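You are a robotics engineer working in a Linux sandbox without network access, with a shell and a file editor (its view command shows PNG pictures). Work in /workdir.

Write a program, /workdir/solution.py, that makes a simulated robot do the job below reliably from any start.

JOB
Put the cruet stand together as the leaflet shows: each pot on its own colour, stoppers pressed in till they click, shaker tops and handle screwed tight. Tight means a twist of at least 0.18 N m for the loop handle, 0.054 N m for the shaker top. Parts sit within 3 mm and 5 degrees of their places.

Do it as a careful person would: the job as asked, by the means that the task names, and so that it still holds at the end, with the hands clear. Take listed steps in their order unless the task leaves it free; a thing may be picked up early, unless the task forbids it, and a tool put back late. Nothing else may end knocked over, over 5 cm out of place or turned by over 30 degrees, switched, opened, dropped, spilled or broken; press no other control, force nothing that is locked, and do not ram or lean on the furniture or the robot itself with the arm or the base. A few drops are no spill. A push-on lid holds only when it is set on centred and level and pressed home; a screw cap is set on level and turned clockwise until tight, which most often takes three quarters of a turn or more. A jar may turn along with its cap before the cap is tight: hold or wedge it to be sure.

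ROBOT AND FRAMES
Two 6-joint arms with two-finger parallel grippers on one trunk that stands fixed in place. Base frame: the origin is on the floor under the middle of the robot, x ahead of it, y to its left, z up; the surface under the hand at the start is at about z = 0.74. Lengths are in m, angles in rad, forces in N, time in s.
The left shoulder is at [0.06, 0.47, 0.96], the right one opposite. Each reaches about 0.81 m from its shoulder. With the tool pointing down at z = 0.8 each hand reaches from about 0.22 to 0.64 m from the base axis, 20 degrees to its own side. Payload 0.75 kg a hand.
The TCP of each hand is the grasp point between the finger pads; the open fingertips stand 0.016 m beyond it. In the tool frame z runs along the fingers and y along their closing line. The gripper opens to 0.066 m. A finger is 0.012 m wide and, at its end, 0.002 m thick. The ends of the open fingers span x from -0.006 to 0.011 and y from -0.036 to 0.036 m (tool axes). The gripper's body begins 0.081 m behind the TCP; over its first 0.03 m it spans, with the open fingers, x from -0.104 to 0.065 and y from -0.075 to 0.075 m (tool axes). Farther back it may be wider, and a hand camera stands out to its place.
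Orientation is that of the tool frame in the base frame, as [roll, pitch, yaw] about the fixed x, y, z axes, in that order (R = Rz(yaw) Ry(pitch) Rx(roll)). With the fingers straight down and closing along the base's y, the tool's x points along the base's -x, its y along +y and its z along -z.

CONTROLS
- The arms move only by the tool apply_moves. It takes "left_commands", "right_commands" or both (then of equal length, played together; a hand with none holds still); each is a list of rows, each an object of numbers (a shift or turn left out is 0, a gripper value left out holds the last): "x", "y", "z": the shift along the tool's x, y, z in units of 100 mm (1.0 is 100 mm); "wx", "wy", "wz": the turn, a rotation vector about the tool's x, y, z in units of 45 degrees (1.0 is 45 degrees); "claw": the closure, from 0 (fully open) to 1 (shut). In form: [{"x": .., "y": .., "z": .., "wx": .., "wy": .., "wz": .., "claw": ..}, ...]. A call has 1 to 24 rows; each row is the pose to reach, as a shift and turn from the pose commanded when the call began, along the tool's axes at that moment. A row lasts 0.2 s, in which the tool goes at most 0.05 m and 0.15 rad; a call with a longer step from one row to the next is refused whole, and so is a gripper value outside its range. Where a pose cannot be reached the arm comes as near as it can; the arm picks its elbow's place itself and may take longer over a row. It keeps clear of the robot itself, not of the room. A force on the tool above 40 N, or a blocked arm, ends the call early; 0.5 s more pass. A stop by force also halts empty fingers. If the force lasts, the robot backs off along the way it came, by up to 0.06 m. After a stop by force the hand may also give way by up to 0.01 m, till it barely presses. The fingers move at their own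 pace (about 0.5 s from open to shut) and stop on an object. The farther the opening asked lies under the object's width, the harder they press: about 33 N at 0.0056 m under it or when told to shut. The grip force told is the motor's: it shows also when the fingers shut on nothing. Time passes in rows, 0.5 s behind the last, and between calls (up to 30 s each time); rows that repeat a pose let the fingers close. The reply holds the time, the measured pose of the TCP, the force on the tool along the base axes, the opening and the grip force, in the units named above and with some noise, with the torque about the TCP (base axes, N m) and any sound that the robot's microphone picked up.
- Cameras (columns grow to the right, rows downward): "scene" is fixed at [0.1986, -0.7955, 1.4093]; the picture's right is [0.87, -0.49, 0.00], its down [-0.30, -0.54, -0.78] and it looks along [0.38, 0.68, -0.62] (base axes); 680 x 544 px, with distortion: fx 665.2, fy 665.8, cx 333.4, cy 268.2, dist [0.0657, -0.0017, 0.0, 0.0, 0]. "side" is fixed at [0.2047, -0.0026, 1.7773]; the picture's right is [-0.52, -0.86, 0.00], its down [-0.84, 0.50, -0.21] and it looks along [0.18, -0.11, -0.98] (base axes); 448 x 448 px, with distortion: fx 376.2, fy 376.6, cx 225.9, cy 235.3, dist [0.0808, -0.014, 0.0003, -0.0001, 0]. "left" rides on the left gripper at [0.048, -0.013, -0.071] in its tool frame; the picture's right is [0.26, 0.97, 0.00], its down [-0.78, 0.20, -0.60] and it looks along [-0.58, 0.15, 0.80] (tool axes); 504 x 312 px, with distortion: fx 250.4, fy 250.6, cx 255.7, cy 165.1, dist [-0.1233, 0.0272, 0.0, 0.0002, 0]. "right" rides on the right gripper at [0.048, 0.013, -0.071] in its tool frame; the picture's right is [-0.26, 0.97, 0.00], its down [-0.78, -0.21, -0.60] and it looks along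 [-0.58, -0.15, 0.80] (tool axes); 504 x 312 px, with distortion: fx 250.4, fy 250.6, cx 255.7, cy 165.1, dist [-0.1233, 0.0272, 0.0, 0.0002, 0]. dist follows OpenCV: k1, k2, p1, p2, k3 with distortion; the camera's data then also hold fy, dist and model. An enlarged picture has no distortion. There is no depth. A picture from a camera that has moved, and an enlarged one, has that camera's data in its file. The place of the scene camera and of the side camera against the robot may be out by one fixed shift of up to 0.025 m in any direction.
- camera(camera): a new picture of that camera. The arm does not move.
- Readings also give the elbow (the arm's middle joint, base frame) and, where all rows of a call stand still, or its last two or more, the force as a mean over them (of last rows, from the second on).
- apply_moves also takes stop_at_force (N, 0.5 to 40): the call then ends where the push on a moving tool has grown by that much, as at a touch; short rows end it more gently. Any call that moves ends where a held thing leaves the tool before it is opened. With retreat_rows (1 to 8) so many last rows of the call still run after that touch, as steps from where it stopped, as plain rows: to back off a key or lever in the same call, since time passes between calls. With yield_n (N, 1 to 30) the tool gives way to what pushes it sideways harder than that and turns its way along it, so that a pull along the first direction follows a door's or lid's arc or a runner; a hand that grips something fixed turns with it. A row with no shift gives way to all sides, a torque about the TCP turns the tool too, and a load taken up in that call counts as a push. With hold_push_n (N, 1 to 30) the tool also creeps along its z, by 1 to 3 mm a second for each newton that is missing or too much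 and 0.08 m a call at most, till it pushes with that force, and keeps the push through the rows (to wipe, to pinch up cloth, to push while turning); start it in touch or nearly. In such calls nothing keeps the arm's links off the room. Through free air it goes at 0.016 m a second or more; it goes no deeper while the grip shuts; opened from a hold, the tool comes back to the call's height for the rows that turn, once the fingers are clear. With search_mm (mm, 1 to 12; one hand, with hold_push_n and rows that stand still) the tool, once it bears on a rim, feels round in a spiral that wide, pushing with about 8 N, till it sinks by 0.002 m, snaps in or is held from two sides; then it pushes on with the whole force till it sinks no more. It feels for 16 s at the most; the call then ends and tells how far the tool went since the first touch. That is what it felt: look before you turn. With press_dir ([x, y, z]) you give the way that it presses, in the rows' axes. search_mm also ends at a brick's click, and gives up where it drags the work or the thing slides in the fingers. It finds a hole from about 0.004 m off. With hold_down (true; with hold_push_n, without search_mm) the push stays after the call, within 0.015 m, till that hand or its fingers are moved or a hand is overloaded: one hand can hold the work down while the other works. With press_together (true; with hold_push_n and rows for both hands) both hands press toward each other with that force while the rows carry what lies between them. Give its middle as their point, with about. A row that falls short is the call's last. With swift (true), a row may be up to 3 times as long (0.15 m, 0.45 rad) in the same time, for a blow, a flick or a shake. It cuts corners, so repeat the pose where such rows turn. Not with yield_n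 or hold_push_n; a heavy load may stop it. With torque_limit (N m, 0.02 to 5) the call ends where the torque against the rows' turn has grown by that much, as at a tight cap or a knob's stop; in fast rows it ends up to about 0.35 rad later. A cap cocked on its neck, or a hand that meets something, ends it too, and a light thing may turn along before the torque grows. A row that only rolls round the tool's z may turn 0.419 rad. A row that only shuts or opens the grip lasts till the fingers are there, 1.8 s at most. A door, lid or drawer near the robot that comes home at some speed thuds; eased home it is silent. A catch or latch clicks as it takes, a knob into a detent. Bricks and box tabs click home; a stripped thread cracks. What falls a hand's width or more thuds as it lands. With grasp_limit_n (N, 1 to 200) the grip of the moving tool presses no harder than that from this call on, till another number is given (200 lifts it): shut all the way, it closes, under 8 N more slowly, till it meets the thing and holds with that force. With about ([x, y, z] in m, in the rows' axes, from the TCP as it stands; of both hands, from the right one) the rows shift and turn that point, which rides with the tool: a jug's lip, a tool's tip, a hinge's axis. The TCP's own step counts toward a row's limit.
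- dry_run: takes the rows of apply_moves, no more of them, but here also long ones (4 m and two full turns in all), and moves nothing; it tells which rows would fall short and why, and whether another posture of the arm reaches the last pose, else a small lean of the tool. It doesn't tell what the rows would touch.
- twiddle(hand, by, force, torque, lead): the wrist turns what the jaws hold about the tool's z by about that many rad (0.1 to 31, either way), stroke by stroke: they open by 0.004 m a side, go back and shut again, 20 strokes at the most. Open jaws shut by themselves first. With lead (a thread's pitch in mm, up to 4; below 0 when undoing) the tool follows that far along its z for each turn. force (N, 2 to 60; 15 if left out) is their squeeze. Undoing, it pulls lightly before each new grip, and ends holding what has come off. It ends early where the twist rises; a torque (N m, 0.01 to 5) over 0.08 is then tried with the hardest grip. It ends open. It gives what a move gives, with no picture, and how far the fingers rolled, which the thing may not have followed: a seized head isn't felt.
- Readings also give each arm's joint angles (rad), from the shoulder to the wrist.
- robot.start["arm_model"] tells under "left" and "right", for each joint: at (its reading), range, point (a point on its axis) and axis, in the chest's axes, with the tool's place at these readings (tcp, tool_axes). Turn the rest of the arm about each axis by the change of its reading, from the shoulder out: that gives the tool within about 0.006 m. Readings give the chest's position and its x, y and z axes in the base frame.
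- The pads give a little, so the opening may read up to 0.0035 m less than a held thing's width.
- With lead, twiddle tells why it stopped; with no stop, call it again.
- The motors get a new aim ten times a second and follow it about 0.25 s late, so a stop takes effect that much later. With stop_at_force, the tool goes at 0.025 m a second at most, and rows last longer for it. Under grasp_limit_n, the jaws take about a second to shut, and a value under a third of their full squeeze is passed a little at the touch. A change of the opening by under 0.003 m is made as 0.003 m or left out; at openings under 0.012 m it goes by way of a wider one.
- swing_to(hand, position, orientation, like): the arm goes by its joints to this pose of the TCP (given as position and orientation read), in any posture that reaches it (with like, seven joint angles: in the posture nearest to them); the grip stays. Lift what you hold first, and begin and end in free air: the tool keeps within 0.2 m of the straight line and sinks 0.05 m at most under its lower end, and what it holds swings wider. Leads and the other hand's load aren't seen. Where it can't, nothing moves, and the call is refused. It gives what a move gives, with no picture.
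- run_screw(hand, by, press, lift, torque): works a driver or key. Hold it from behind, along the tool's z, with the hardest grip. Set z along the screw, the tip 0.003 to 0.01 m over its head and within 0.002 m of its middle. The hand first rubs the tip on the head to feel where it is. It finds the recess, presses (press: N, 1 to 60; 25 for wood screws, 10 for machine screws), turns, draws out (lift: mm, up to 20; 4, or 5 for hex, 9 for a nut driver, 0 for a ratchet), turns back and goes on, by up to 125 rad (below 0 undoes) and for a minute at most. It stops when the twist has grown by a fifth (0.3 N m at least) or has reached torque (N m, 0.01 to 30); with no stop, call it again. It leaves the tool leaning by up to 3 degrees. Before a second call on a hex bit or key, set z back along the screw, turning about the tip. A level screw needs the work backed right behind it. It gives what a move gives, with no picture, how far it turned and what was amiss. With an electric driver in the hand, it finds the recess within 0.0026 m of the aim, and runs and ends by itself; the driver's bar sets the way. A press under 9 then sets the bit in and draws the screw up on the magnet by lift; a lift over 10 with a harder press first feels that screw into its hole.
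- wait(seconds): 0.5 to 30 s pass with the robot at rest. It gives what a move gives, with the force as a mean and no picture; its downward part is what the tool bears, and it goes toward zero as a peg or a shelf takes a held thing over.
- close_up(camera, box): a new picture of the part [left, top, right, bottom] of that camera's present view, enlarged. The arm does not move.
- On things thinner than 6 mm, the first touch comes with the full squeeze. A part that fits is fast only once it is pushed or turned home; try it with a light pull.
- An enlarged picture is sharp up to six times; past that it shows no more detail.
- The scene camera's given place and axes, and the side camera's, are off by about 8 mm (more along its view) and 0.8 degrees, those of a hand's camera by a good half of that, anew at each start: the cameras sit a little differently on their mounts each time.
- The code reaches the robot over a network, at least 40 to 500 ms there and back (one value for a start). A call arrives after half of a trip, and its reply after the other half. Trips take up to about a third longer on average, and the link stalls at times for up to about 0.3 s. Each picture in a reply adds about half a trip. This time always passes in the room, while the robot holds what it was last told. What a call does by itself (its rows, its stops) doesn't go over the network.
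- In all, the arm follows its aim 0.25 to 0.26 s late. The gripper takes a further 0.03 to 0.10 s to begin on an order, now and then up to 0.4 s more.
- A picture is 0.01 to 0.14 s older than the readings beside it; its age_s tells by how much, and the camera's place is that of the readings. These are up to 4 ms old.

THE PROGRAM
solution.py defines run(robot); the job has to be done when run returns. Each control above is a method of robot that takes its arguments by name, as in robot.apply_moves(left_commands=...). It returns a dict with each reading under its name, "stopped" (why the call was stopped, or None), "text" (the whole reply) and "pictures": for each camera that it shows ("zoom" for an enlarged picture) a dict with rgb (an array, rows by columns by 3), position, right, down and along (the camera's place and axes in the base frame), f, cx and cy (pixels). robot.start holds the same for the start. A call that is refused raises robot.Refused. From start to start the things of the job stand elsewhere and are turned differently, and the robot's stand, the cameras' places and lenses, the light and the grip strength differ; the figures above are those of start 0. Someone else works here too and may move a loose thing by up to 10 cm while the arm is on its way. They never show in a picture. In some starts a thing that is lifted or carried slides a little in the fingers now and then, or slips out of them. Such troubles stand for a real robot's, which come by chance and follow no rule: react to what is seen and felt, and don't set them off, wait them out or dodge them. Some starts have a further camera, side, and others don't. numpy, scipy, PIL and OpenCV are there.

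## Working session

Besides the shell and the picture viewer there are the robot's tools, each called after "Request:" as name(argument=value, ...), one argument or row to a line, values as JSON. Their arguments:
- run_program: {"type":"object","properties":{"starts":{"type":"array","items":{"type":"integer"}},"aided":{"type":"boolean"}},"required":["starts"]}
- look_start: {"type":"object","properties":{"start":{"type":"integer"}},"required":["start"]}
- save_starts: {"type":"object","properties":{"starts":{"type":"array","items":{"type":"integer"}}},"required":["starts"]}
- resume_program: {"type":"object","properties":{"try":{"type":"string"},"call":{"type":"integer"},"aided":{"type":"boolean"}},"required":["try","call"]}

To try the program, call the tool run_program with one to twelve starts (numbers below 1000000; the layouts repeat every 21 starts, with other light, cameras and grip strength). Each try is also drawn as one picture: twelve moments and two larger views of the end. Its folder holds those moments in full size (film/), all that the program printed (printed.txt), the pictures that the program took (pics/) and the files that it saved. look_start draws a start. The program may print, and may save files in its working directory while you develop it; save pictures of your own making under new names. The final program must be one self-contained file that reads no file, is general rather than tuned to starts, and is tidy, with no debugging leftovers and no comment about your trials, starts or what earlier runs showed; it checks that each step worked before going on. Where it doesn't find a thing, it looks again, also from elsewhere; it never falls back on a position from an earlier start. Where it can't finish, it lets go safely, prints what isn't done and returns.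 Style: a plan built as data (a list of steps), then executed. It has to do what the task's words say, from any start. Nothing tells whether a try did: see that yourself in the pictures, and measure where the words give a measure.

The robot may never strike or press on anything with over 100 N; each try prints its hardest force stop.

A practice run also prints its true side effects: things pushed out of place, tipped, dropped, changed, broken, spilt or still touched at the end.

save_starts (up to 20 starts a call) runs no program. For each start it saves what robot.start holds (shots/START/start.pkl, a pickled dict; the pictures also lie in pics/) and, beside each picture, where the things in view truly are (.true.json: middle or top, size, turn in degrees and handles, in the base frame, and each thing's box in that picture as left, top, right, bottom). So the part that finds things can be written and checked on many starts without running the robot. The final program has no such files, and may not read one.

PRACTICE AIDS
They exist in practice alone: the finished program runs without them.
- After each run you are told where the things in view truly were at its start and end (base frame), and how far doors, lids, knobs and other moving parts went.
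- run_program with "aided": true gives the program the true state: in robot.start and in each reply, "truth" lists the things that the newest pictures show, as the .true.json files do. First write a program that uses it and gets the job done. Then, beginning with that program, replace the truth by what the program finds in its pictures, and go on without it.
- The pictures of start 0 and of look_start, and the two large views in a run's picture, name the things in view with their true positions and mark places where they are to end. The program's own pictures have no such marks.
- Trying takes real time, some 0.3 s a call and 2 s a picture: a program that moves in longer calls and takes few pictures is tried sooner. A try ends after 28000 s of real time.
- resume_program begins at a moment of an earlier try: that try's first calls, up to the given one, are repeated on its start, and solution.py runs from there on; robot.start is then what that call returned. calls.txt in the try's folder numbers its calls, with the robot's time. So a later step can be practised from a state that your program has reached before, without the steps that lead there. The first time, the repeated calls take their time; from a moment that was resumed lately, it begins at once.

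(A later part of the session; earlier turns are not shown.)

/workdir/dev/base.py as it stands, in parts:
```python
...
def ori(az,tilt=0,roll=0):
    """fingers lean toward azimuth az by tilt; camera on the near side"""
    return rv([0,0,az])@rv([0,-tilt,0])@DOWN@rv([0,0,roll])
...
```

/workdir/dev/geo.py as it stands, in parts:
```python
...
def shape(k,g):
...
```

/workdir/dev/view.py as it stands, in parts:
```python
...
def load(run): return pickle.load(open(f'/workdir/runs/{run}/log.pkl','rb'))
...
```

View /workdir/start0/pics/000_scene.png

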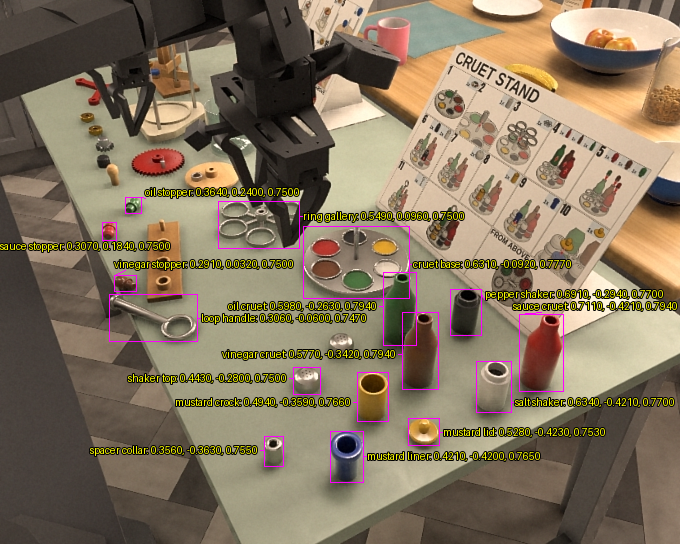

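View /workdir/tmp/leaf.png

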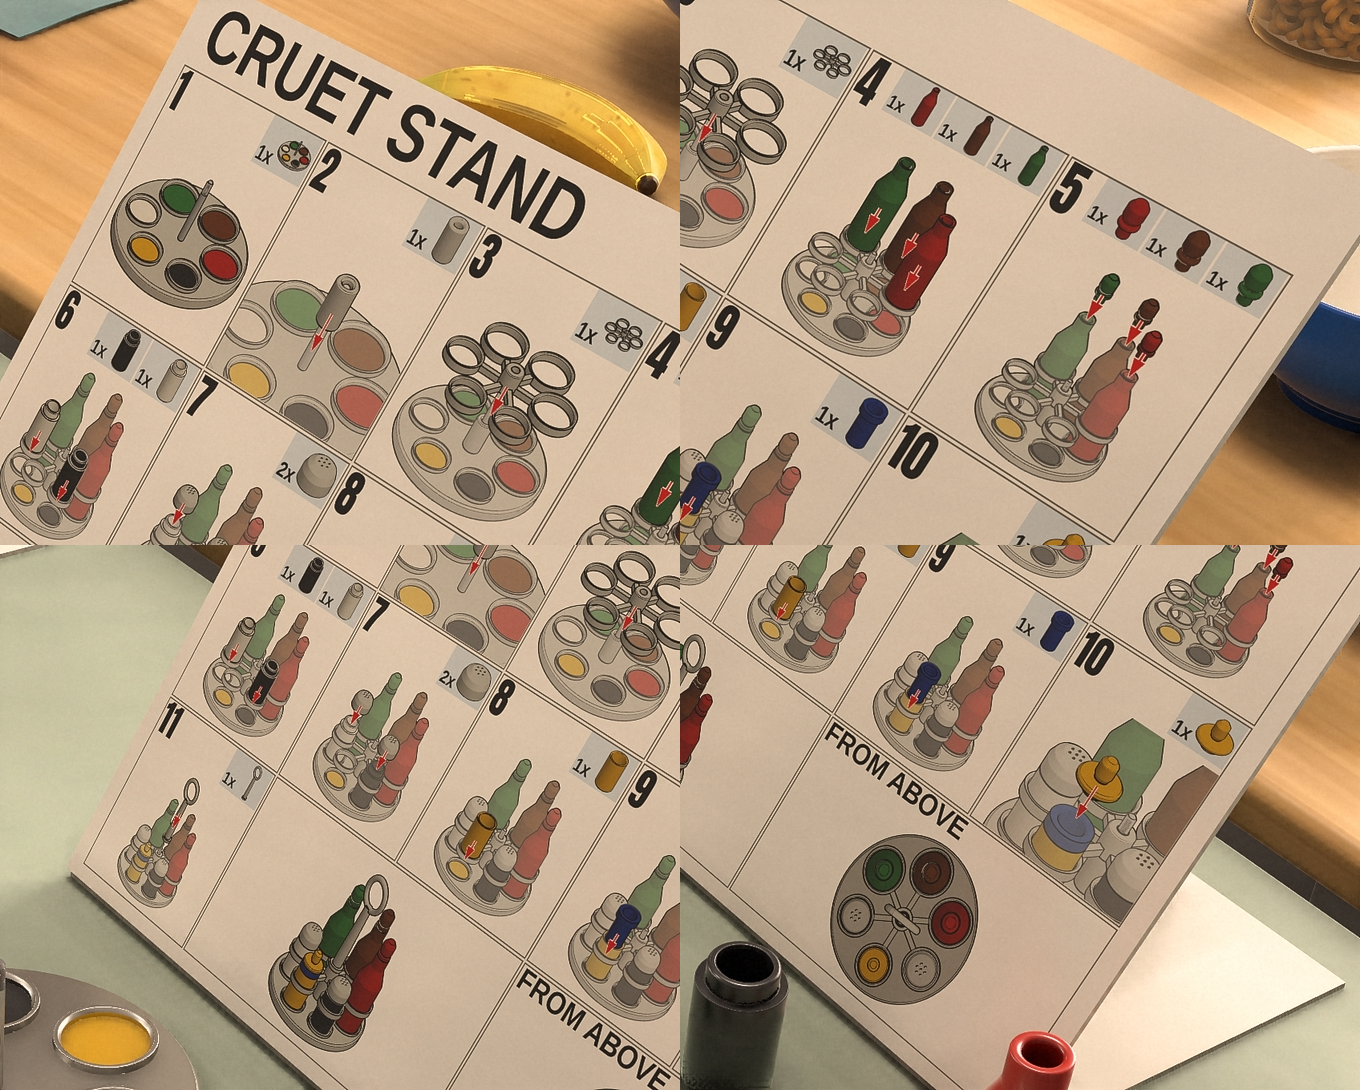

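View /workdir/start0/pics/000_right.png

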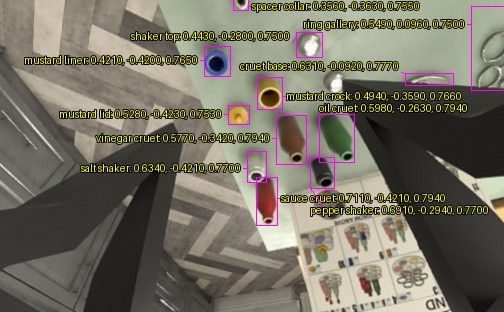

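View /workdir/tmp/parts.png

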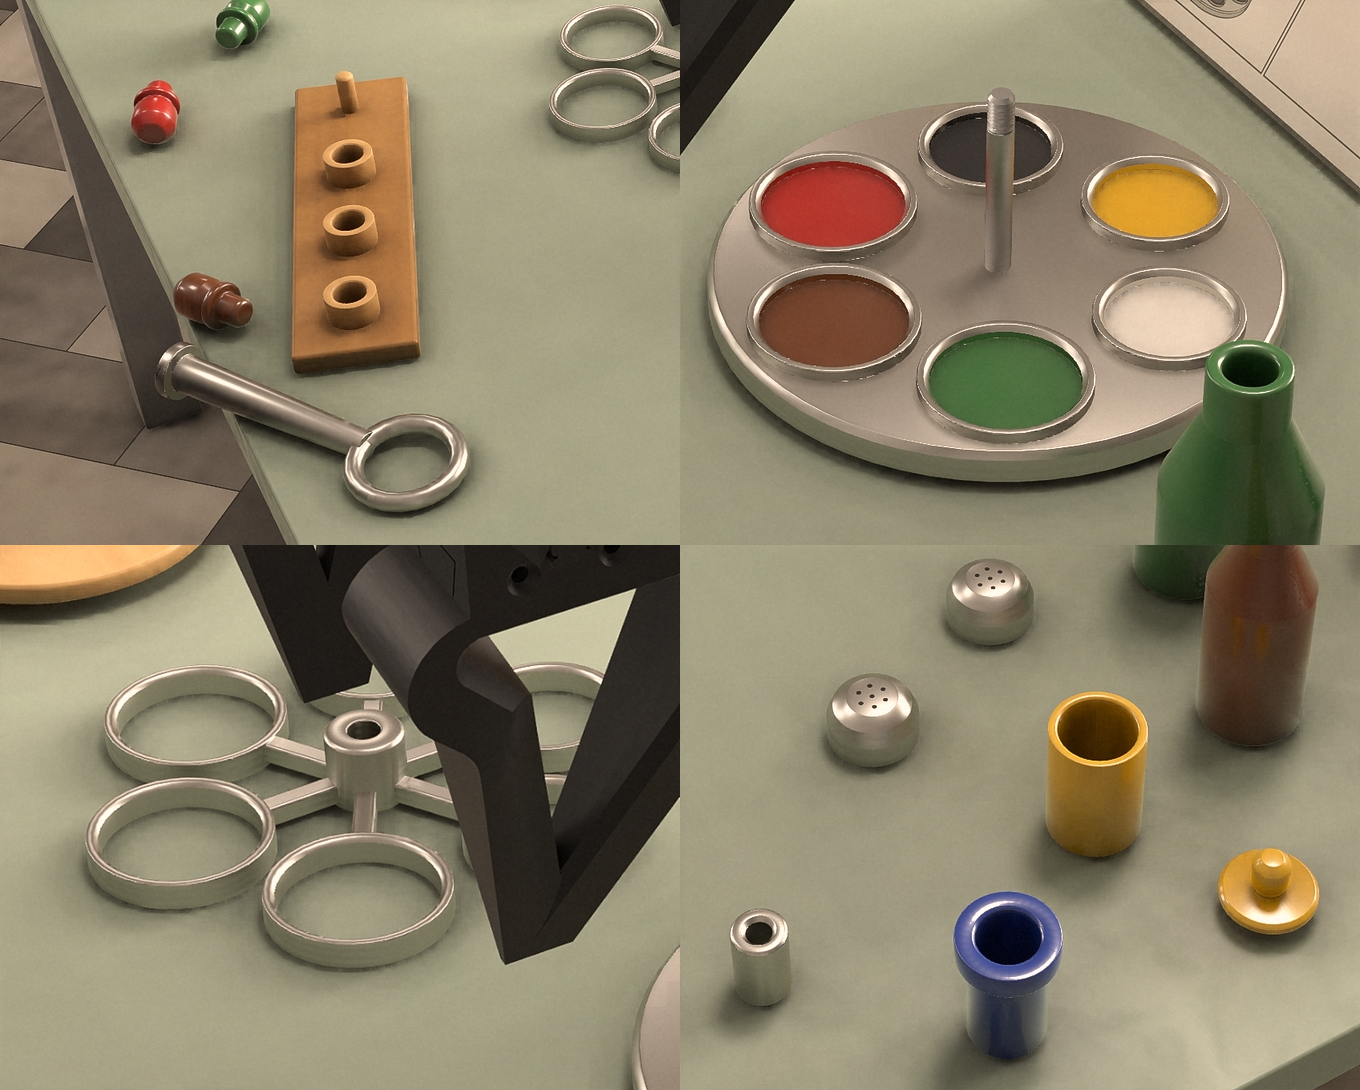

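```bash
cd /workdir; cat solution.py; cat tmp/lay.py; cat dev/view.py dev/mont.py; cat dev/hc2.py dev/kin.py; cat shots/0/pics/000_scene.true.json | head -40
```

```text
import sys; sys.path.insert(0,'/workdir/dev')
from arm import *
def run(robot):
    b=Bot(robot); out=[]
    for h in ('right','left'):
      m=-1 if h=='left' else 1
      for dist,az,tilt in ((.52,.7,0),(.38,.2,0),(.68,.6,.7)):
        p=SH[h]+[dist*np.cos(az),m*dist*np.sin(az),-.07]; R=ori(m*az,tilt)
        b.go(h,p+[0,0,.03],R)
        r=b.call('swing_to',hand=h,position=[float(a) for a in p],orientation=[float(a) for a in Rot.from_matrix(R).as_euler('xyz')])
        q0=refine(h,np.array(r[h+'_joint angles'])[JI],p,R); cp,cR=p,R
        seq=[0,.25,.5,.75,1,1.25,1.5,1.25,1,.75,.5,.25,0,-.25,-.5,-.75,-1,-1.25,-1.5,'w',-1.25,-1,-.75,-.5,-.25,0,.1,.2,.3,.4,.5,.6,'w',3,-3,0,0]
        for a in seq:
            if a=='w': r=b.call('wait',seconds=5); a=la
            else:
                q=q0+np.radians(a)*np.array([1,1,-1,1,1,1]); p1,R1,_=fk(h,q); d=cR.T@(p1-cp); w=lg(cR.T@R1); n=3 if abs(a)>2 or a==0 else 1
                r=b.call('apply_moves',**{h+'_commands':[dict(zip(['x','y','z','wx','wy','wz'],[float(v)*(i+1)/n for v in np.r_[d*10,w/(np.pi/4)]])) for i in range(n)]}); cp,cR=p1,R1
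            la=a; qm=refine(h,q0,*b.pose(h)); J=fk(h,qm)[2]
            out.append((h,dist,a,np.degrees(qm-q0)*[1,1,-1,1,1,1],J.T@np.r_[r[h+'_force'],r[h+'_torque']]*[1,1,-1,1,1,1],r['clock']))
      b.go(h,SH[h]+[.3,0,.1],ori(0))
    pickle.dump(out,open('fr.pkl','wb')); b.save()
import json,glob,numpy as np,cv2
def truth(i):
    T={}
    for c in ['scene','side','left','right']:
        try: d=json.load(open(f'/workdir/shots/{i}/pics/000_{c}.true.json'))
        except: continue
        for t in d['things']:
            T.setdefault((t['name'],tuple(t['centre'])),t)
    return list(T.values())
if __name__=='__main__':
    names={}
    for i in range(40):
        T=truth(i)
        for t in T: names.setdefault(t['name'],[]).append((i,t))
    for n,l in names.items():
        c=np.array([t['centre'] for i,t in l]); 
        dr=np.hypot(c[:,0]-.06,c[:,1]+.47); dl=np.hypot(c[:,0]-.06,c[:,1]-.47)
        print(f"{n:18s} n={len(l)} x {c[:,0].min():.2f}..{c[:,0].max():.2f} y {c[:,1].min():.2f}..{c[:,1].max():.2f} z {c[:,2].min():.3f}..{c[:,2].max():.3f} dR {dr.min():.2f}..{dr.max():.2f} dL {dl.min():.2f}..{dl.max():.2f} best {np.minimum(dr,dl).max():.2f}", set(tuple(t['size']) for i,t in l), sorted(set(t['tilt'] for i,t in l)))
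    for i,t in names['cruet base']:
        c=t['centre']; print(i,c,t['yaw'],round(np.hypot(c[0]-.06,c[1]+.47),3),round(np.hypot(c[0]-.06,c[1]-.47),3))
import sys; sys.path.insert(0,'/workdir/dev')
from eng import *; from mont import mont
def load(run): return pickle.load(open(f'/workdir/runs/{run}/log.pkl','rb'))
def zooms(run,cam=None):
    st,log=load(run)
    return [(l[1]['name'],l[1]['t'],Cam(l[2]['pictures']['zoom'])) for l in log if l[0]=='close_up' and 'name' in l[1] and cam in (None,l[1]['camera'])]
import cv2,numpy as np,sys,glob
def mont(ims,cols,out,labels=None,scale=1):
    h=max(i.shape[0] for i in ims); w=max(i.shape[1] for i in ims)
    rows=-(-len(ims)//cols); M=np.zeros((rows*h,cols*w,3),np.uint8)
    for k,im in enumerate(ims):
        M[k//cols*h:k//cols*h+im.shape[0],k%cols*w:k%cols*w+im.shape[1]]=im
        if labels: cv2.putText(M,str(labels[k]),(k%cols*w+4,k//cols*h+18),0,.6,(0,255,255),2)
    if scale!=1: M=cv2.resize(M,None,fx=scale,fy=scale,interpolation=cv2.INTER_AREA if scale<1 else cv2.INTER_CUBIC)
    cv2.imwrite(out,M)
if __name__=='__main__':
    cols=int(sys.argv[1]); fs=sys.argv[2:]
    mont([cv2.imread(f) for f in fs],cols,'/workdir/tmp/m.png',[f.split('/')[-1][:-4] for f in fs])
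from geo import *
from scipy.ndimage import gaussian_filter1d
def bshape(g):
    g=type('g',(),g)
    o=[Lathe([(0,0),(g.R,0),(g.R,g.h-g.c),(g.R-g.c,g.h),(0,g.h)]),Lathe([(g.rp,g.h),(g.rp,g.H-1),(g.rp-1,g.H),(0,g.H)],marks=(2,))]
    for i in range(6):
        r=g.rb if i in (5,0,1) else g.rs; a=np.pi/2+i*np.pi/3
        o.append(Lathe([(r+g.w,g.zf+g.hr),(r,g.zf),(0,g.zf)],at=(56*np.cos(a),56*np.sin(a),0),marks=(1,)))
    return o
def edges2(cam,uv,nrm,rng,first,sig=1.0,tan=2):
    st=.5; t=np.arange(-rng-3*sig,rng+3*sig+.01,st); tg=nrm[:,::-1]*[1,-1]; prof=0
    for k in np.linspace(-tan,tan,3):
        q=(uv[:,None]+nrm[:,None]*t[None,:,None]+tg[:,None]*k).astype(np.float32)
        prof=prof+cv2.remap(cam.img,q[...,0],q[...,1],cv2.INTER_LINEAR,borderMode=cv2.BORDER_REPLICATE)/3
    d=gaussian_filter1d(prof,sig/st,axis=1,order=1)/st; m=d.mean(2,keepdims=True)
    g=np.linalg.norm(np.where(first[:,None,None],(d-m)*2+m*.4,d),axis=2)
    pk=(g[:,1:-1]>g[:,:-2])&(g[:,1:-1]>=g[:,2:]); sc=np.where(pk,np.sqrt(g[:,1:-1]),0)*np.exp(-.5*(t[1:-1]/(rng*.7))**2)*(np.abs(t[1:-1])<=rng)
    j=sc.argmax(1)+1; i=np.arange(len(uv)); a,b,c=g[i,j-1],g[i,j],g[i,j+1]
    off=t[j]+st*np.clip(.5*(a-c)/np.minimum(a-2*b+c,-1e-6),-.5,.5)
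    return off,np.where(sc.max(1)>0,b,0)
def meas(c,sh,o,R,rng,mask):
    SS=visible(c,sh,o,R,np.linalg.norm(o-c.p)/c.f[0]*4); P,T=pts(sh,SS,o,R); uv,n=normals(c,P,T)
    comp=np.concatenate([np.full(len(S),i) for i,S in enumerate(SS)])
    off,st=edges2(c,uv,n,rng,comp>=2); f=mask[1].proj(P).astype(int).clip(0,[503,311]); ok=~mask[0][f[:,1],f[:,0]]
    J=np.array([((c.proj(P+(np.eye(3)[i] if i<3 else np.cross(np.eye(3)[i-3],P-o))*1e-5)-uv)*n).sum(1)/1e-5 for i in range(6)]).T
    w=ok*np.minimum(st/8,1)**2*np.where(comp==5,.3,1)*np.where(comp==0,.3,1)
    return SS,uv,n,off,w,J
def fit6(c,sh,o,R,mask,rngs):
    for rng in rngs:
        SS,uv,n,off,w0,J=meas(c,sh,o,R,rng,mask); d=np.zeros(6)
        for _ in range(4):
            w=w0/(1+((off-J@d)/(rng/4))**2)**2
            H=J.T@(J*w[:,None]); d=np.linalg.solve(H+np.diag([1e3]*3+[1e2]*3),J.T@(w*off))
        o=o+d[:3]; R=rv(d[3:])@R
    return o,R,np.median(abs(off[w0>.5])),H
g=dict(R=86,h=11,c=1.5,rp=4,H=73.6,rb=22.2,rs=19.2,w=1.3,zf=12,hr=2.5)
if __name__=='__main__':
  sh=bshape(g); data=[]
  for run in sys.argv[1:]:
    st,log=load(run); t=[t for t in st['truth'] if t['name']=='cruet base'][0]; o0,R0=tpose(t)
    for h in ('right','left'):
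        L=[(Cam(l[2]['pictures']['zoom']),Cam(log[i-1][2]['pictures'][h]),log[i-2][2],log[i-4][2]) for i,l in enumerate(log) if l[0]=='close_up' and l[1]['camera']==h]
        med=np.percentile([c[1].img.mean(2) for c in L],75,axis=0); mask=cv2.dilate((med<95).astype(np.uint8),np.ones((7,7)))>0
        for c,full,rd,prev in L:
            try:
                best=None
                for a in (-.06,0,.06):
                    Ra=rv(unit(o0-c.p)*a)@R0; d,s=search(full,sh,o0,Ra,35)
                    if best is None or s>best[0]: best=(s,d,Ra)
                s,d,Ra=best; r1=unit(full.ray(full.proj(o0)+d)); r0=unit(o0-c.p); Q=rv(np.cross(r0,r1))
                o,R,m,H=fit6(c,sh,c.p+Q@(o0-c.p),Q@Ra,(mask,full),(12,9,7,5,4,3))
            except Exception as e: print(e); continue
            data.append(dict(run=run,h=h,c=c,rd=rd,prev=prev,o=o,R=R,H=H,m=m,o0=o0,R0=R0,mask=(mask,full),am=st['arm_model'][h]))
  keys=list(g)
  for it in range(5):
    A=np.zeros((len(keys),)*2); b=np.zeros(len(keys)); sh=bshape(g); shs=[bshape({**g,k:g[k]+.01}) for k in keys]
    for D in data[::3]:
        c=D['c']; D['o'],D['R'],D['m'],D['H']=fit6(c,sh,D['o'],D['R'],D['mask'],(3,3))
        if D['m']>.7: continue
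        SS,uv,n,off,w,J=meas(c,sh,D['o'],D['R'],3,D['mask']); w=w/(1+(off/.8)**2)**2
        K=np.array([((c.proj(pts(s2,SS,D['o'],D['R'])[0])-uv)*n).sum(1)/.01 for s2 in shs]).T
        K=K-J@np.linalg.solve(J.T@(J*w[:,None]),J.T@(K*w[:,None])); A+=K.T@(K*w[:,None]); b+=K.T@(w*off)
    d=np.linalg.solve(A+np.eye(len(keys))*5,b)*1.5
    for k,v in zip(keys,d): g[k]+=v
    print({k:round(float(v),2) for k,v in g.items()},np.median([D['m'] for D in data[::3]]))
  sh=bshape(g)
  for D in data: D['o'],D['R'],D['m'],D['H']=fit6(D['c'],sh,D['o'],D['R'],D['mask'],(5,3,3,2.5))
  mont([draw(D['c'],[(sh,D['o'],D['R'])],1.3) for D in data[:3]+data[4:7]],3,'/workdir/tmp/m.png')
  for D in data: c=D.pop('c'); D['cp'],D['cR']=c.p,c.R; D.pop('mask')
  pickle.dump(data,open('/workdir/tmp/hc.pkl','wb')); print(np.round([D['m'] for D in data],1))
from geo import *
np.set_printoptions(precision=2,suppress=True,linewidth=200)
JI=[0,1,3,4,5,6]
def fk(am,q,chest=np.array([0,0,.96])):
    R=np.eye(3); t=np.zeros(3); ax=[];pt=[]
    for j,qq in zip(JI,q):
        a=R@unit(am['axis'][j]); p=R@np.array(am['point'][j])+t; Q=rv(a*(qq-am['at'][j])); R=Q@R; t=Q@(t-p)+p; ax.append(a); pt.append(p+chest)
    T=np.array(am['tool_axes']).T
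    return R@np.array(am['tcp'])+t+chest,R@T,np.array(ax),np.array(pt)
def grav(ax,pt,p):
    ms=[((pt[1]+pt[2])/2,.8,2),((pt[2]+pt[3])/2,.35,3),((pt[3]+pt[4])/2,.4,4),(pt[5],.15,5),((pt[5]*.85+p*.15),.6,6)]
    return np.array([sum(ax[j]@np.cross(c-pt[j],[0,0,-9.8*m]) for c,m,k in ms if j<k) for j in range(6)])
if __name__=='__main__':
  data=pickle.load(open('/workdir/tmp/hc.pkl','rb'))
  for run in sorted(set(D['run'] for D in data)):
   for h in ('right','left'):
    L=[D for D in data if D['run']==run and D['h']==h]; am=L[0]['am']; e=[]
    for D in L:
        D['q']=np.array(D['rd'][h+'_joint angles'])[JI]; D['p']=np.array(D['rd'][h+'_position']); D['Rt']=rpy(D['rd'][h+'_orientation'])
        p,R,D['ax'],D['pt']=fk(am,D['q']); e.append(np.r_[(p-D['p'])*1000,np.degrees(lg(R@D['Rt'].T))]); D['g']=grav(D['ax'],D['pt'],p)
        D['s']=np.sign(D['q']-np.array(D['prev'].get(h+'_joint angles',[0]*7))[JI])
        D['mnt']=np.r_[D['Rt'].T@(D['cp']-D['p'])*1000]
    print(run,h,'fk vs read',np.mean(e,0),np.std(e,0),'mount',np.mean([D['mnt'] for D in L],0),np.std([D['mnt'] for D in L],0))
    def model(x,D,use):
        dq=x[:6]+use[0]*x[6:12]*D['g']+use[1]*x[12:18]*D['s']+use[2]*x[18:24]*np.tanh(D['g']/.05)
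        p0,R0,_,_=fk(am,D['q']); p1,R1,_,_=fk(am,D['q']+dq); Q=R1@R0.T
        cp=p1+Q@(D['cp']-p0)+R1@x[24:27]; cR=rv(R1@x[27:30])@Q@D['cR']
        o=D['o0']+x[30:33]; R=rv([0,0,x[33]])@D['R0']
        o=D['cp']+D['cR']@cR.T@(o-cp); R=D['cR']@cR.T@R
        return np.r_[(o-D['o'])*1000,np.degrees(lg(R@D['R'].T))]
    for use in ((0,0,0),(1,0,0),(1,1,0),(1,0,1)):
        sig=np.r_[[.08]*6,[.02]*6,[.01]*12,[.005]*3,[.01]*3,.0004,.0004,.001,.006]
        W=np.array([3,3,3,6,6,10]); x=np.zeros(34)
        f=lambda x:np.concatenate([model(x,D,use)*W for D in L])
        for it in range(4):
            r=f(x); J=np.array([(f(x+np.eye(34)[i]*1e-5)-r)/1e-5 for i in range(34)]).T; w=np.ones(len(r))
            for k in range(20):
                A=J.T@(J*w[:,None])+np.diag(1/sig**2); d=-np.linalg.solve(A,J.T@(w*r)+x/sig**2); w=1/(1+((r+J@d)/1.5)**2)
            x=x+d
        E=f(x).reshape(-1,6)/W
        print('  ',use,'mad',np.median(abs(E),0)*1.48,'off',np.degrees(x[:6]),'flex',np.degrees(x[6:12])*use[0],'bl',np.degrees(x[12:18]*use[1]+x[18:24]*use[2]),'cam',x[24:27]*1000,np.degrees(x[27:30]))
{"time_s": 0.0, "things": [{"name": "cruet base", "centre": [0.631, -0.092, 0.777], "size": [0.171, 0.172, 0.074], "yaw": 91.0, "tilt": 0, "foot_top_z": [0.74, 0.814], "box": [303, 226, 409, 298]}, {"name": "spacer collar", "centre": [0.356, -0.363, 0.755], "size": [0.02, 0.019, 0.03], "yaw": -88.0, "tilt": 0, "foot_top_z": [0.74, 0.77], "box": [264, 436, 283, 466]}, {"name": "ring gallery", "centre": [0.549, 0.096, 0.75], "size": [0.147, 0.159, 0.02], "yaw": 93.0, "tilt": 0, "foot_top_z": [0.74, 0.76], "box": [218, 201, 299, 248]}, {"name": "oil cruet", "centre": [0.598, -0.263, 0.794], "size": [0.042, 0.041, 0.108], "yaw": -116.0, "tilt": 0, "foot_top_z": [0.74, 0.848], "box": [383,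 272, 416, 345]}, {"name": "vinegar cruet", "centre": [0.577, -0.342, 0.794], "size": [0.042, 0.041, 0.108], "yaw": -126.0, "tilt": 0, "foot_top_z": [0.74, 0.848], "box": [402, 312, 438, 389]}, {"name": "sauce cruet", "centre": [0.711, -0.421, 0.794], "size": [0.042, 0.041, 0.108], "yaw": -6.0, "tilt": 0, "foot_top_z": [0.74, 0.848], "box": [519, 314, 563, 391]}, {"name": "salt shaker", "centre": [0.634, -0.421, 0.77], "size": [0.036, 0.035, 0.061], "yaw": 70.0, "tilt": 0, "foot_top_z": [0.74, 0.801], "box": [476, 361, 511, 412]}, {"name": "mustard crock", "centre": [0.494, -0.359, 0.766], "size": [0.036, 0.035, 0.052], "yaw": -59.0, "tilt": 0, "foot_top_z": [0.74, 0.792], "box": [357, 372, 388, 421]}, {"name": "mustard liner", "centre": [0.421, -0.42, 0.765], "size": [0.036, 0.035, 0.051], "yaw": 39.0, "tilt": 0, "foot_top_z": [0.74, 0.791], "box": [330, 431, 363, 482]}, {"name": "mustard lid", "centre": [0.528, -0.423, 0.753], "size": [0.036, 0.035, 0.027], "yaw": -69.0, "tilt": 0, "foot_top_z": [0.74, 0.767], "box": [408, 418, 439, 445]}, {"name": "pepper shaker", "centre": [0.691, -0.294, 0.77], "size": [0.036, 0.035, 0.061], "yaw": 60.0, "tilt": 0, "foot_top_z": [0.74, 0.801], "box": [450, 289, 481, 335]}, {"name": "loop handle", "centre": [0.306, -0.06, 0.747], "size": [0.052, 0.024, 0.143], "yaw": 34.0, "tilt": 92, "foot_top_z": [0.731, 0.762], "box": [109, 294, 197, 341]}, {"name": "oil stopper", "centre": [0.364, 0.24, 0.75], "size": [0.021, 0.021, 0.035], "yaw": 133.0, "tilt": 92, "foot_top_z": [0.737, 0.763], "box": [125, 197, 141, 213]}, {"name": "vinegar stopper", "centre": [0.291, 0.032, 0.75], "size": [0.021, 0.021, 0.035], "yaw": -155.0, "tilt": 92, "foot_top_z": [0.737, 0.763], "box": [114, 275, 136, 291]}, {"name": "sauce stopper", "centre": [0.307, 0.184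, 0.75], "size": [0.021, 0.021, 0.035], "yaw": -41.0, "tilt": 92, "foot_top_z": [0.738, 0.762], "box": [102, 222, 116, 240]}, {"name": "shaker top", "centre": [0.443, -0.28, 0.75], "size": [0.036, 0.035, 0.02], "yaw": 12.0, "tilt": 0, "foot_top_z": [0.74, 0.76], "box": [293, 367, 320, 394]}]}
```

```bash
cd /workdir; cat > tmp/fr.py <<'E'
import pickle,numpy as np
np.set_printoptions(precision=2,suppress=True,linewidth=200)
for run in ('007_start1','007_start11'):
    D=pickle.load(open(f'runs/{run}/fr.pkl','rb'))
    for k in range(0,len(D),37):
        d=D[k:k+37]; a=np.array([x[2] for x in d]); q=np.array([x[3] for x in d]); e=(a[:,None]-q)*[1,1,-1,1,1,1]; t=np.array([x[4] for x in d])*[1,1,-1,1,1,1]
        up=e[[5,6,30,31]]; dn=e[[16,17,18]]
        print(run,d[0][0],d[0][1],'mid',(up.mean(0)+dn.mean(0))/2,'half',abs(up.mean(0)-dn.mean(0))/2,'big',(e[33]+e[34])/2,abs(e[33]-e[34])/2)
        print('      torque half',abs(t[[5,6,30,31]].mean(0)-t[[16,17,18]].mean(0))/2,'mid',(t[[5,6,30,31]].mean(0)+t[[16,17,18]].mean(0))/2)
D=pickle.load(open(f'runs/007_start11/fr.pkl','rb'))
for x in D[74:111]: print(x[2],x[2]-x[3],x[4])
E
python3 tmp/fr.py
```

```text
007_start1 right 0.52 mid [ 0.06 -1.24 -0.64 -0.09  0.15  0.06] half [0.33 0.81 0.44 0.17 0.09 0.36] big [ 0.09 -1.51 -0.09 -0.05 -0.48  0.06] [0.22 0.86 0.52 0.25 0.04 0.46]
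      torque half [0.05 0.23 1.46 0.04 1.13 0.05] mid [ 0.24  0.29  0.01  0.07 -0.12 -0.02]
007_start1 right 0.38 mid [ 0.01 -0.87 -0.56 -0.07  0.09  0.05] half [0.3  0.59 0.45 0.14 0.09 0.28] big [ 0.06 -0.86 -0.54 -0.02 -0.    0.08] [0.18 0.62 0.55 0.32 0.17 0.19]
      torque half [0.06 0.03 1.11 0.09 0.72 0.06] mid [ 0.01  0.11  0.04  0.03 -0.02  0.01]
007_start1 right 0.68 mid [-0.   -1.47 -0.68  0.1  -0.18 -0.07] half [0.27 0.9  0.39 0.22 0.04 0.07] big [ 0.07 -1.38 -0.8   0.33 -0.05 -0.16] [0.11 0.95 0.66 0.24 0.27 0.17]
      torque half [0.24 0.24 0.88 0.07 0.72 0.02] mid [ 0.23  0.13 -0.13  0.05 -0.11  0.01]
007_start1 left 0.52 mid [-0.   -1.27 -0.54 -0.04  0.02  0.02] half [0.31 0.87 0.52 0.16 0.22 0.29] big [ 0.07 -1.38 -0.42 -0.   -0.01 -0.06] [0.16 0.89 0.51 0.25 0.1  0.23]
      torque half [0.01 0.17 1.55 0.06 1.21 0.04] mid [ 0.01  0.09 -0.05 -0.01 -0.08  0.01]
007_start1 left 0.38 mid [-0.01 -0.85 -0.5  -0.    0.01  0.09] half [0.31 0.59 0.46 0.19 0.04 0.24] big [ 0.   -0.8  -0.62  0.    0.07  0.  ] [0.3  0.47 0.34 0.13 0.17 0.47]
      torque half [0.15 0.15 1.27 0.15 0.75 0.05] mid [ 0.01  0.13  0.05 -0.   -0.05 -0.01]
007_start1 left 0.68 mid [-0.   -1.45 -0.6  -0.03 -0.18 -0.04] half [0.3  0.9  0.38 0.09 0.07 0.13] big [ 0.13 -1.29 -0.84 -0.22 -0.11  0.31] [0.07 0.97 0.7  0.41 0.42 0.03]
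      torque half [0.22 0.28 1.09 0.05 0.87 0.01] mid [-0.17  0.2  -0.15 -0.02 -0.13  0.02]
007_start11 right 0.52 mid [ 0.02 -1.24 -0.58 -0.01  0.01 -0.01] half [0.38 0.85 0.52 0.03 0.17 0.41] big [ 0.14 -1.16 -0.67 -0.07  0.17  0.19] [0.16 0.93 0.75 0.18 0.42 0.39]
      torque half [0.22 0.21 1.56 0.14 1.2  0.04] mid [-0.01  0.18 -0.08 -0.01 -0.14  0.  ]
007_start11 right 0.38 mid [ 0.04 -0.79 -0.62  0.02  0.16  0.08] half [0.32 0.65 0.54 0.21 0.2  0.25] big [ 0.06 -0.82 -0.56 -0.13 -0.02  0.05] [0.22 0.57 0.48 0.42 0.15 0.03]
      torque half [0.16 0.18 1.3  0.14 0.76 0.05] mid [ 0.06  0.09 -0.06  0.02 -0.07  0.01]
007_start11 right 0.68 mid [ 0.02 -1.5  -0.58 -0.1  -0.34  0.07] half [0.31 0.97 0.58 0.23 0.2  0.01] big [ 0.04 -1.41 -0.65  0.05 -0.31  0.04] [0.14 0.96 0.68 0.24 0.26 0.08]
      torque half [0.15 0.4  1.62 0.08 1.07 0.05] mid [0.11 0.18 0.07 0.02 0.01 0.01]
007_start11 left 0.52 mid [ 0.02 -1.27 -0.52  0.03 -0.08 -0.07] half [0.31 0.84 0.6  0.24 0.23 0.36] big [ 0.12 -1.44 -0.3  -0.05 -0.18  0.16] [0.18 0.95 0.85 0.14 0.43 0.3 ]
      torque half [0.27 0.16 1.34 0.16 1.07 0.04] mid [ 0.13  0.11 -0.09  0.05 -0.12  0.  ]
007_start11 left 0.38 mid [ 0.02 -0.85 -0.53 -0.03  0.02  0.03] half [0.23 0.56 0.42 0.19 0.07 0.08] big [ 0.01 -0.77 -0.6   0.1   0.02 -0.09] [0.34 0.59 0.56 0.09 0.27 0.52]
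      torque half [0.16 0.17 1.25 0.11 0.75 0.04] mid [-0.    0.21  0.13 -0.03 -0.01 -0.  ]
007_start11 left 0.68 mid [-0.01 -1.42 -0.73 -0.05 -0.07  0.  ] half [0.35 0.82 0.38 0.1  0.08 0.23] big [ 0.44 -1.1  -0.39 -0.17 -0.16  0.53] [0.41 1.26 0.66 0.04 0.66 0.53]
      torque half [0.09 0.14 1.1  0.01 0.85 0.  ] mid [ 0.06  0.3  -0.01  0.01 -0.08  0.01]
0 [ 0.34 -0.62  0.11  0.11 -0.3  -0.43] [ 0.15 -1.34  0.94  0.07 -0.3   0.06]
0.25 [ 0.35 -0.55  0.43  0.17 -0.26 -0.02] [-0.23 -0.52 -0.12 -0.09  0.21 -0.05]
0.5 [ 0.42 -0.56  0.7  -0.08 -0.01  0.12] [ 0.35 -0.02 -0.61  0.03  0.49 -0.01]
0.75 [ 0.28 -0.61  0.85  0.07 -0.01  0.37] [-0.28 -0.43 -0.55 -0.05  0.53  0.01]
1 [ 0.34 -0.54  1.16  0.12  0.08  0.4 ] [ 0.24  0.49 -1.33 -0.03  0.86 -0.08]
1.25 [ 0.24 -0.54  1.19  0.45 -0.08 -0.03] [-0.36  0.45 -1.52 -0.09  0.96 -0.03]
1.5 [ 0.42 -0.49  1.22 -0.06 -0.1   0.13] [-0.07  0.36 -1.51 -0.05  1.03 -0.  ]
1.25 [ 0.16 -0.81  0.78 -0.33 -0.52  0.06] [-0.42  0.34 -0.83 -0.01  0.59  0.06]
1 [-0.07 -1.13  0.47 -0.26  0.07  0.11] [ 0.61 -0.61  0.83  0.13 -0.44  0.02]
0.75 [-0.34 -1.31  0.33  0.1  -0.28 -0.06] [-0.24 -0.15  0.31  0.03 -0.18  0.04]
0.5 [-0.23 -1.47  0.23 -0.27 -0.48  0.02] [-0.33 -0.02  0.3  -0.07 -0.23  0.  ]
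0.25 [-0.38 -1.79  0.49 -0.36  0.02  0.05] [ 0.01 -1.01  1.88  0.1  -1.1   0.07]
0 [-0.38 -2.03  0.29 -0.19 -0.21 -0.12] [ 0.05 -0.4   1.32  0.01 -0.87 -0.02]
-0.25 [-0.26 -2.25  0.08 -0.46 -0.62  0.36] [ 0.75  0.88  0.11  0.19 -0.32  0.07]
-0.5 [-0.48 -2.49 -0.03  0.24 -0.56 -0.19] [-0.03  0.55  0.46  0.01 -0.53 -0.  ]
-0.75 [-0.36 -2.46 -0.04  0.01 -0.5  -0.5 ] [ 0.13  0.7   1.05  0.04 -0.96  0.01]
-1 [-0.31 -2.42  0.04 -0.32 -0.53 -0.04] [-0.17 -0.12  1.64  0.03 -1.15  0.06]
-1.25 [-0.26 -2.57 -0.1  -0.42 -0.74  0.14] [ 0.6   0.13  1.04  0.13 -0.8   0.04]
-1.5 [-0.31 -2.4   0.05 -0.27 -0.36  0.09] [ 0.35 -0.66  1.97  0.13 -1.22  0.07]
-1.5 [-0.24 -2.21  0.28 -0.35 -0.25  0.21] [ 0.31  0.21  1.08  0.12 -0.83  0.06]
-1.25 [ 0.01 -1.91  0.55  0.41  0.07 -0.33] [ 0.07  0.28  0.83 -0.01 -0.64 -0.02]
-1 [ 0.24 -1.69  0.78  0.64  0.15 -0.25] [-0.46  0.77 -0.14 -0.06 -0.11 -0.01]
-0.75 [ 0.3  -1.5   0.89  0.17  0.18 -0.04] [-0.48  0.45 -0.42 -0.11  0.18 -0.04]
-0.5 [ 0.29 -1.22  1.15  0.33  0.28 -0.01] [ 0.51  0.42 -0.35  0.07  0.13 -0.02]
-0.25 [ 0.19 -0.95  1.12  0.61 -0.19 -0.44] [-0.01  0.41 -1.06  0.02  0.66  0.02]
0 [ 0.32 -0.75  0.93 -0.11 -0.33  0.05] [ 0.07 -0.02 -1.17 -0.    0.86  0.  ]
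0.1 [ 0.38 -0.7   0.97 -0.17 -0.23  0.25] [-0.11  0.01 -1.31 -0.    0.95  0.02]
0.2 [ 0.31 -0.6   1.02  0.01 -0.19  0.38] [-0.77 -0.27 -0.59 -0.15  0.55 -0.04]
0.3 [ 0.33 -0.55  1.07  0.22 -0.08  0.23] [-0.24  0.57 -1.59 -0.1   1.03 -0.06]
0.4 [ 0.25 -0.44  1.27  0.23  0.22  0.04] [-0.41 -0.56 -0.69 -0.06  0.7   0.01]
0.5 [ 0.31 -0.49  1.2   0.07 -0.21  0.09] [ 0.12  0.96 -2.   -0.06  1.22 -0.07]
0.6 [ 0.36 -0.59  1.05  0.06 -0.16  0.15] [ 0.17  0.54 -1.75 -0.01  1.13 -0.05]
0.6 [ 0.3  -0.66  0.89  0.12 -0.13  0.06] [ 0.29 -0.   -1.04  0.01  0.77 -0.05]
3 [ 0.18 -0.45  1.33  0.3  -0.06  0.12] [ 0.34  0.54 -1.81 -0.04  1.23 -0.07]
-3 [-0.1  -2.37 -0.04 -0.19 -0.57 -0.04] [ 0.69  0.41  1.16  0.2  -0.92  0.1 ]
0 [ 0.19 -0.5   1.34  0.29  0.18  0.03] [-0.31  0.49 -1.68 -0.11  1.07 -0.05]
0 [ 0.18 -0.55  1.09  0.31 -0.2   0.  ] [-0.16  0.46 -1.53 -0.09  0.99 -0.06]
```

```bash
mkdir -p /workdir/src; cd /workdir; cat > src/a_math.py <<'E'
import cv2
import numpy as np
from scipy import ndimage
from scipy.spatial.transform import Rotation

MM = 0.001
DEG = np.pi / 180
TABLE = 0.74
EX, EY, EZ = np.eye(3)


class Trouble(Exception):
    """A step did not work out; the text says what was seen or felt."""


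# ------------------------------------------------------------------ geometry

def unit(v):
    v = np.asarray(v, float)
    return v / (np.linalg.norm(v, axis=-1, keepdims=True) + 1e-12)


def wrap(angle):
    return (angle + np.pi) % (2 * np.pi) - np.pi


def pose(shift=(0, 0, 0), turn=(0, 0, 0)):
    """4 x 4 transform(s) from shift(s) and rotation vector(s)."""
    shift, turn = np.broadcast_arrays(np.asarray(shift, float), np.asarray(turn, float))
    T = np.zeros(shift.shape[:-1] + (4, 4))
    T[..., :3, :3] = Rotation.from_rotvec(np.array(turn).reshape(-1, 3)).as_matrix().reshape(T[..., :3, :3].shape)
    T[..., :3, 3] = shift
    T[..., 3, 3] = 1
    return T


def spin(axis, angle):
    return pose(turn=np.asarray(angle, float)[..., None] * axis)


def nudge(six):
    return pose(six[..., :3], six[..., 3:])


def gap_between(A, B):
    """Shift and rotation vector that lead from A to B, in A's axes."""
    D = np.linalg.inv(A) @ B
    turn = Rotation.from_matrix(D[..., :3, :3].reshape(-1, 3, 3)).as_rotvec()
    return np.concatenate([D[..., :3, 3], turn.reshape(D.shape[:-2] + (3,))], -1)


def carry(T, points):
    return points @ np.swapaxes(T[..., :3, :3], -1, -2) + T[..., None, :3, 3]


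def raised(T, height):
    return pose(np.asarray(height, float)[..., None] * EZ) @ T


def heading(v):
    return np.arctan2(v[..., 1], v[..., 0])


def lean(T):
    return np.arccos(np.clip(T[..., 2, 2], -1, 1))


def tool_pose(point, azimuth, tilt=0.0, roll=0.0):
    """Fingers down, swung by tilt toward azimuth; with no roll the camera is on the trailing side."""
    return pose(point) @ spin(EZ, azimuth) @ spin(EY, np.pi - np.asarray(tilt)) @ spin(EZ, roll)


# ---------------------------------------------------------------- kinematics

SHOULDER = {'left': np.array([0.06, 0.47, 0.96]), 'right': np.array([0.06, -0.47, 0.96])}
JOINT_SIGN = {'left': np.array([-1, 1, 1, -1, 1, -1]), 'right': np.ones(6)}
UPPER_ARM, ELBOW_CRANK, FOREARM, HAND = 0.30585, 0.19595, 0.3, 0.1997
JOINT_LOW = np.array([-3.0, -1.7, 0.2, -2.95, -1.75, -2.95])
JOINT_HIGH = np.array([3.0, 1.18, 3.0, 2.95, 2.12, 2.95])


def forward(side, q):
    """Tool pose, and each joint's axis and a point on it."""
    q = np.asarray(q, float)
    waist = pose(SHOULDER[side], q[..., :1] * EZ)
    upper = waist @ spin(EY, q[..., 1] + ELBOW_CRANK)
    elbow = upper @ pose(UPPER_ARM * EZ, (q[..., 2:3] - ELBOW_CRANK) * EY)
    forearm = elbow @ pose(FOREARM * EZ, q[..., 3:4] * EZ)
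    wrist = forearm @ spin(EY, q[..., 4])
    tool = wrist @ pose(HAND * EZ, q[..., 5:] * EZ)
    links = (waist, 2), (upper, 1), (elbow, 1), (forearm, 2), (wrist, 1), (tool, 2)
    return tool, np.stack([T[..., :3, k] for T, k in links], -2), np.stack([T[..., :3, 3] for T, _ in links], -2)


def jacobian(side, q):
    tool, axes, points = forward(side, q)
    return np.swapaxes(np.concatenate([np.cross(axes, tool[..., None, :3, 3] - points), axes], -1), -1, -2)


def inverse(side, T):
    """Joint angles with the elbow up and the wrist bent forward; the elbow reads 0 where T is too far."""
    w = T[..., :3, 3] - HAND * T[..., :3, 2] - SHOULDER[side]
    cosine = ((w * w).sum(-1) - UPPER_ARM ** 2 - FOREARM ** 2) / (2 * UPPER_ARM * FOREARM)
    bend = np.arccos(np.clip(cosine, -1, 1))
    waist = heading(w)
    upper = (np.arctan2(np.hypot(w[..., 0], w[..., 1]), w[..., 2])
             - np.arctan2(FOREARM * np.sin(bend), UPPER_ARM + FOREARM * np.cos(bend)))
    M = spin(EY, -upper - bend) @ spin(EZ, -waist) @ T
    return np.stack([waist, upper - ELBOW_CRANK, np.where(cosine < 1, bend + ELBOW_CRANK, 0),
                     np.arctan2(M[..., 1, 2], M[..., 0, 2]), np.arccos(np.clip(M[..., 2, 2], -1, 1)),
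                     np.arctan2(M[..., 2, 1], -M[..., 2, 0])], -1)
E
cat > tmp/t1.py <<'E'
import sys; sys.path[:0]=['/workdir/src','/workdir/dev']
from a_math import *; import arm
for h in ('left','right'):
    q=np.array([.3,.2,1.2,.4,1.1,-.7]); p,R,J=arm.fk(h,q); T=forward(h,q*JOINT_SIGN[h])[0]
    print(abs(T[:3,3]-p).max(),abs(T[:3,:3]-R).max(),inverse(h,T)*JOINT_SIGN[h],abs(jacobian(h,q*JOINT_SIGN[h])*JOINT_SIGN[h]-J).max())
import base
print(abs(tool_pose([0,0,0],.3,.4,.5)[:3,:3]-base.ori(.3,.4,.5)).max())
import time; t=time.time()
for i in range(100): forward('left',q)
print((time.time()-t)*10,'ms')
Q=np.random.rand(500,6);t=time.time(); forward('left',Q); print((time.time()-t)*1000,'ms')
st,log=__import__('pickle').load(open('/workdir/runs/007_start1/log.pkl','rb'))
print(log[5][2]['text']); print(st.keys())
E
python3 tmp/t1.py
```

```text
2.6517687570226656e-06 3.3306690738754696e-16 [ 0.3  0.2  1.2  0.4  1.1 -0.7] 2.533331454335208e-06
2.6517687570226656e-06 3.3306690738754696e-16 [ 0.3  0.2  1.2  0.4  1.1 -0.7] 2.533331454335208e-06
5.551115123125783e-17
0.07774829864501953 ms
0.6766319274902344 ms
clock: 6.6
left_position: [0.3502, 0.0398, 0.9594]
left_orientation: [3.122, -0.016, 3.138]
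left_force: [-0.2, -0.1, 0.9]
left_torque: [0.03, 0.02, 0.01]
left_finger_gap: 0.0659
left_finger_force: 0.1
left_joint angles: [0.977, 0.625, 0.0, 0.977, 0.003, 1.564, 0.972]
left_elbow: [0.1849, 0.285, 1.168]
right_position: [0.4498, -0.1339, 0.8766]
right_orientation: [3.136, -0.038, -2.447]
right_force: [-5.1, -4.6, -0.5]
right_torque: [0.02, -0.01, 0.06]
right_finger_gap: 0.0659
right_finger_force: 0.0
right_joint angles: [0.709, 0.674, 0.0, 1.171, 0.005, 1.337, 0.012]
right_elbow: [0.237, -0.3179, 1.1569]
right joints allow a turn about the tool's z of: [2.967, -2.967]
chest position: [-0.0001, 0.0, 0.96]
chest axes: [[1.0, 0.0, 0.0], [0.0, 1.0, 0.0], [0.0, 0.0, 1.0]]
dict_keys(['stopped', 'text', 'clock', 'left_position', 'left_orientation', 'left_force', 'left_torque', 'left_finger_gap', 'left_finger_force', 'left_joint angles', 'left_elbow', 'right_position', 'right_orientation', 'right_force', 'right_torque', 'right_finger_gap', 'right_finger_force', 'right_joint angles', 'right_elbow', 'chest position', 'chest axes', 'pictures', 'arm_model'])
```

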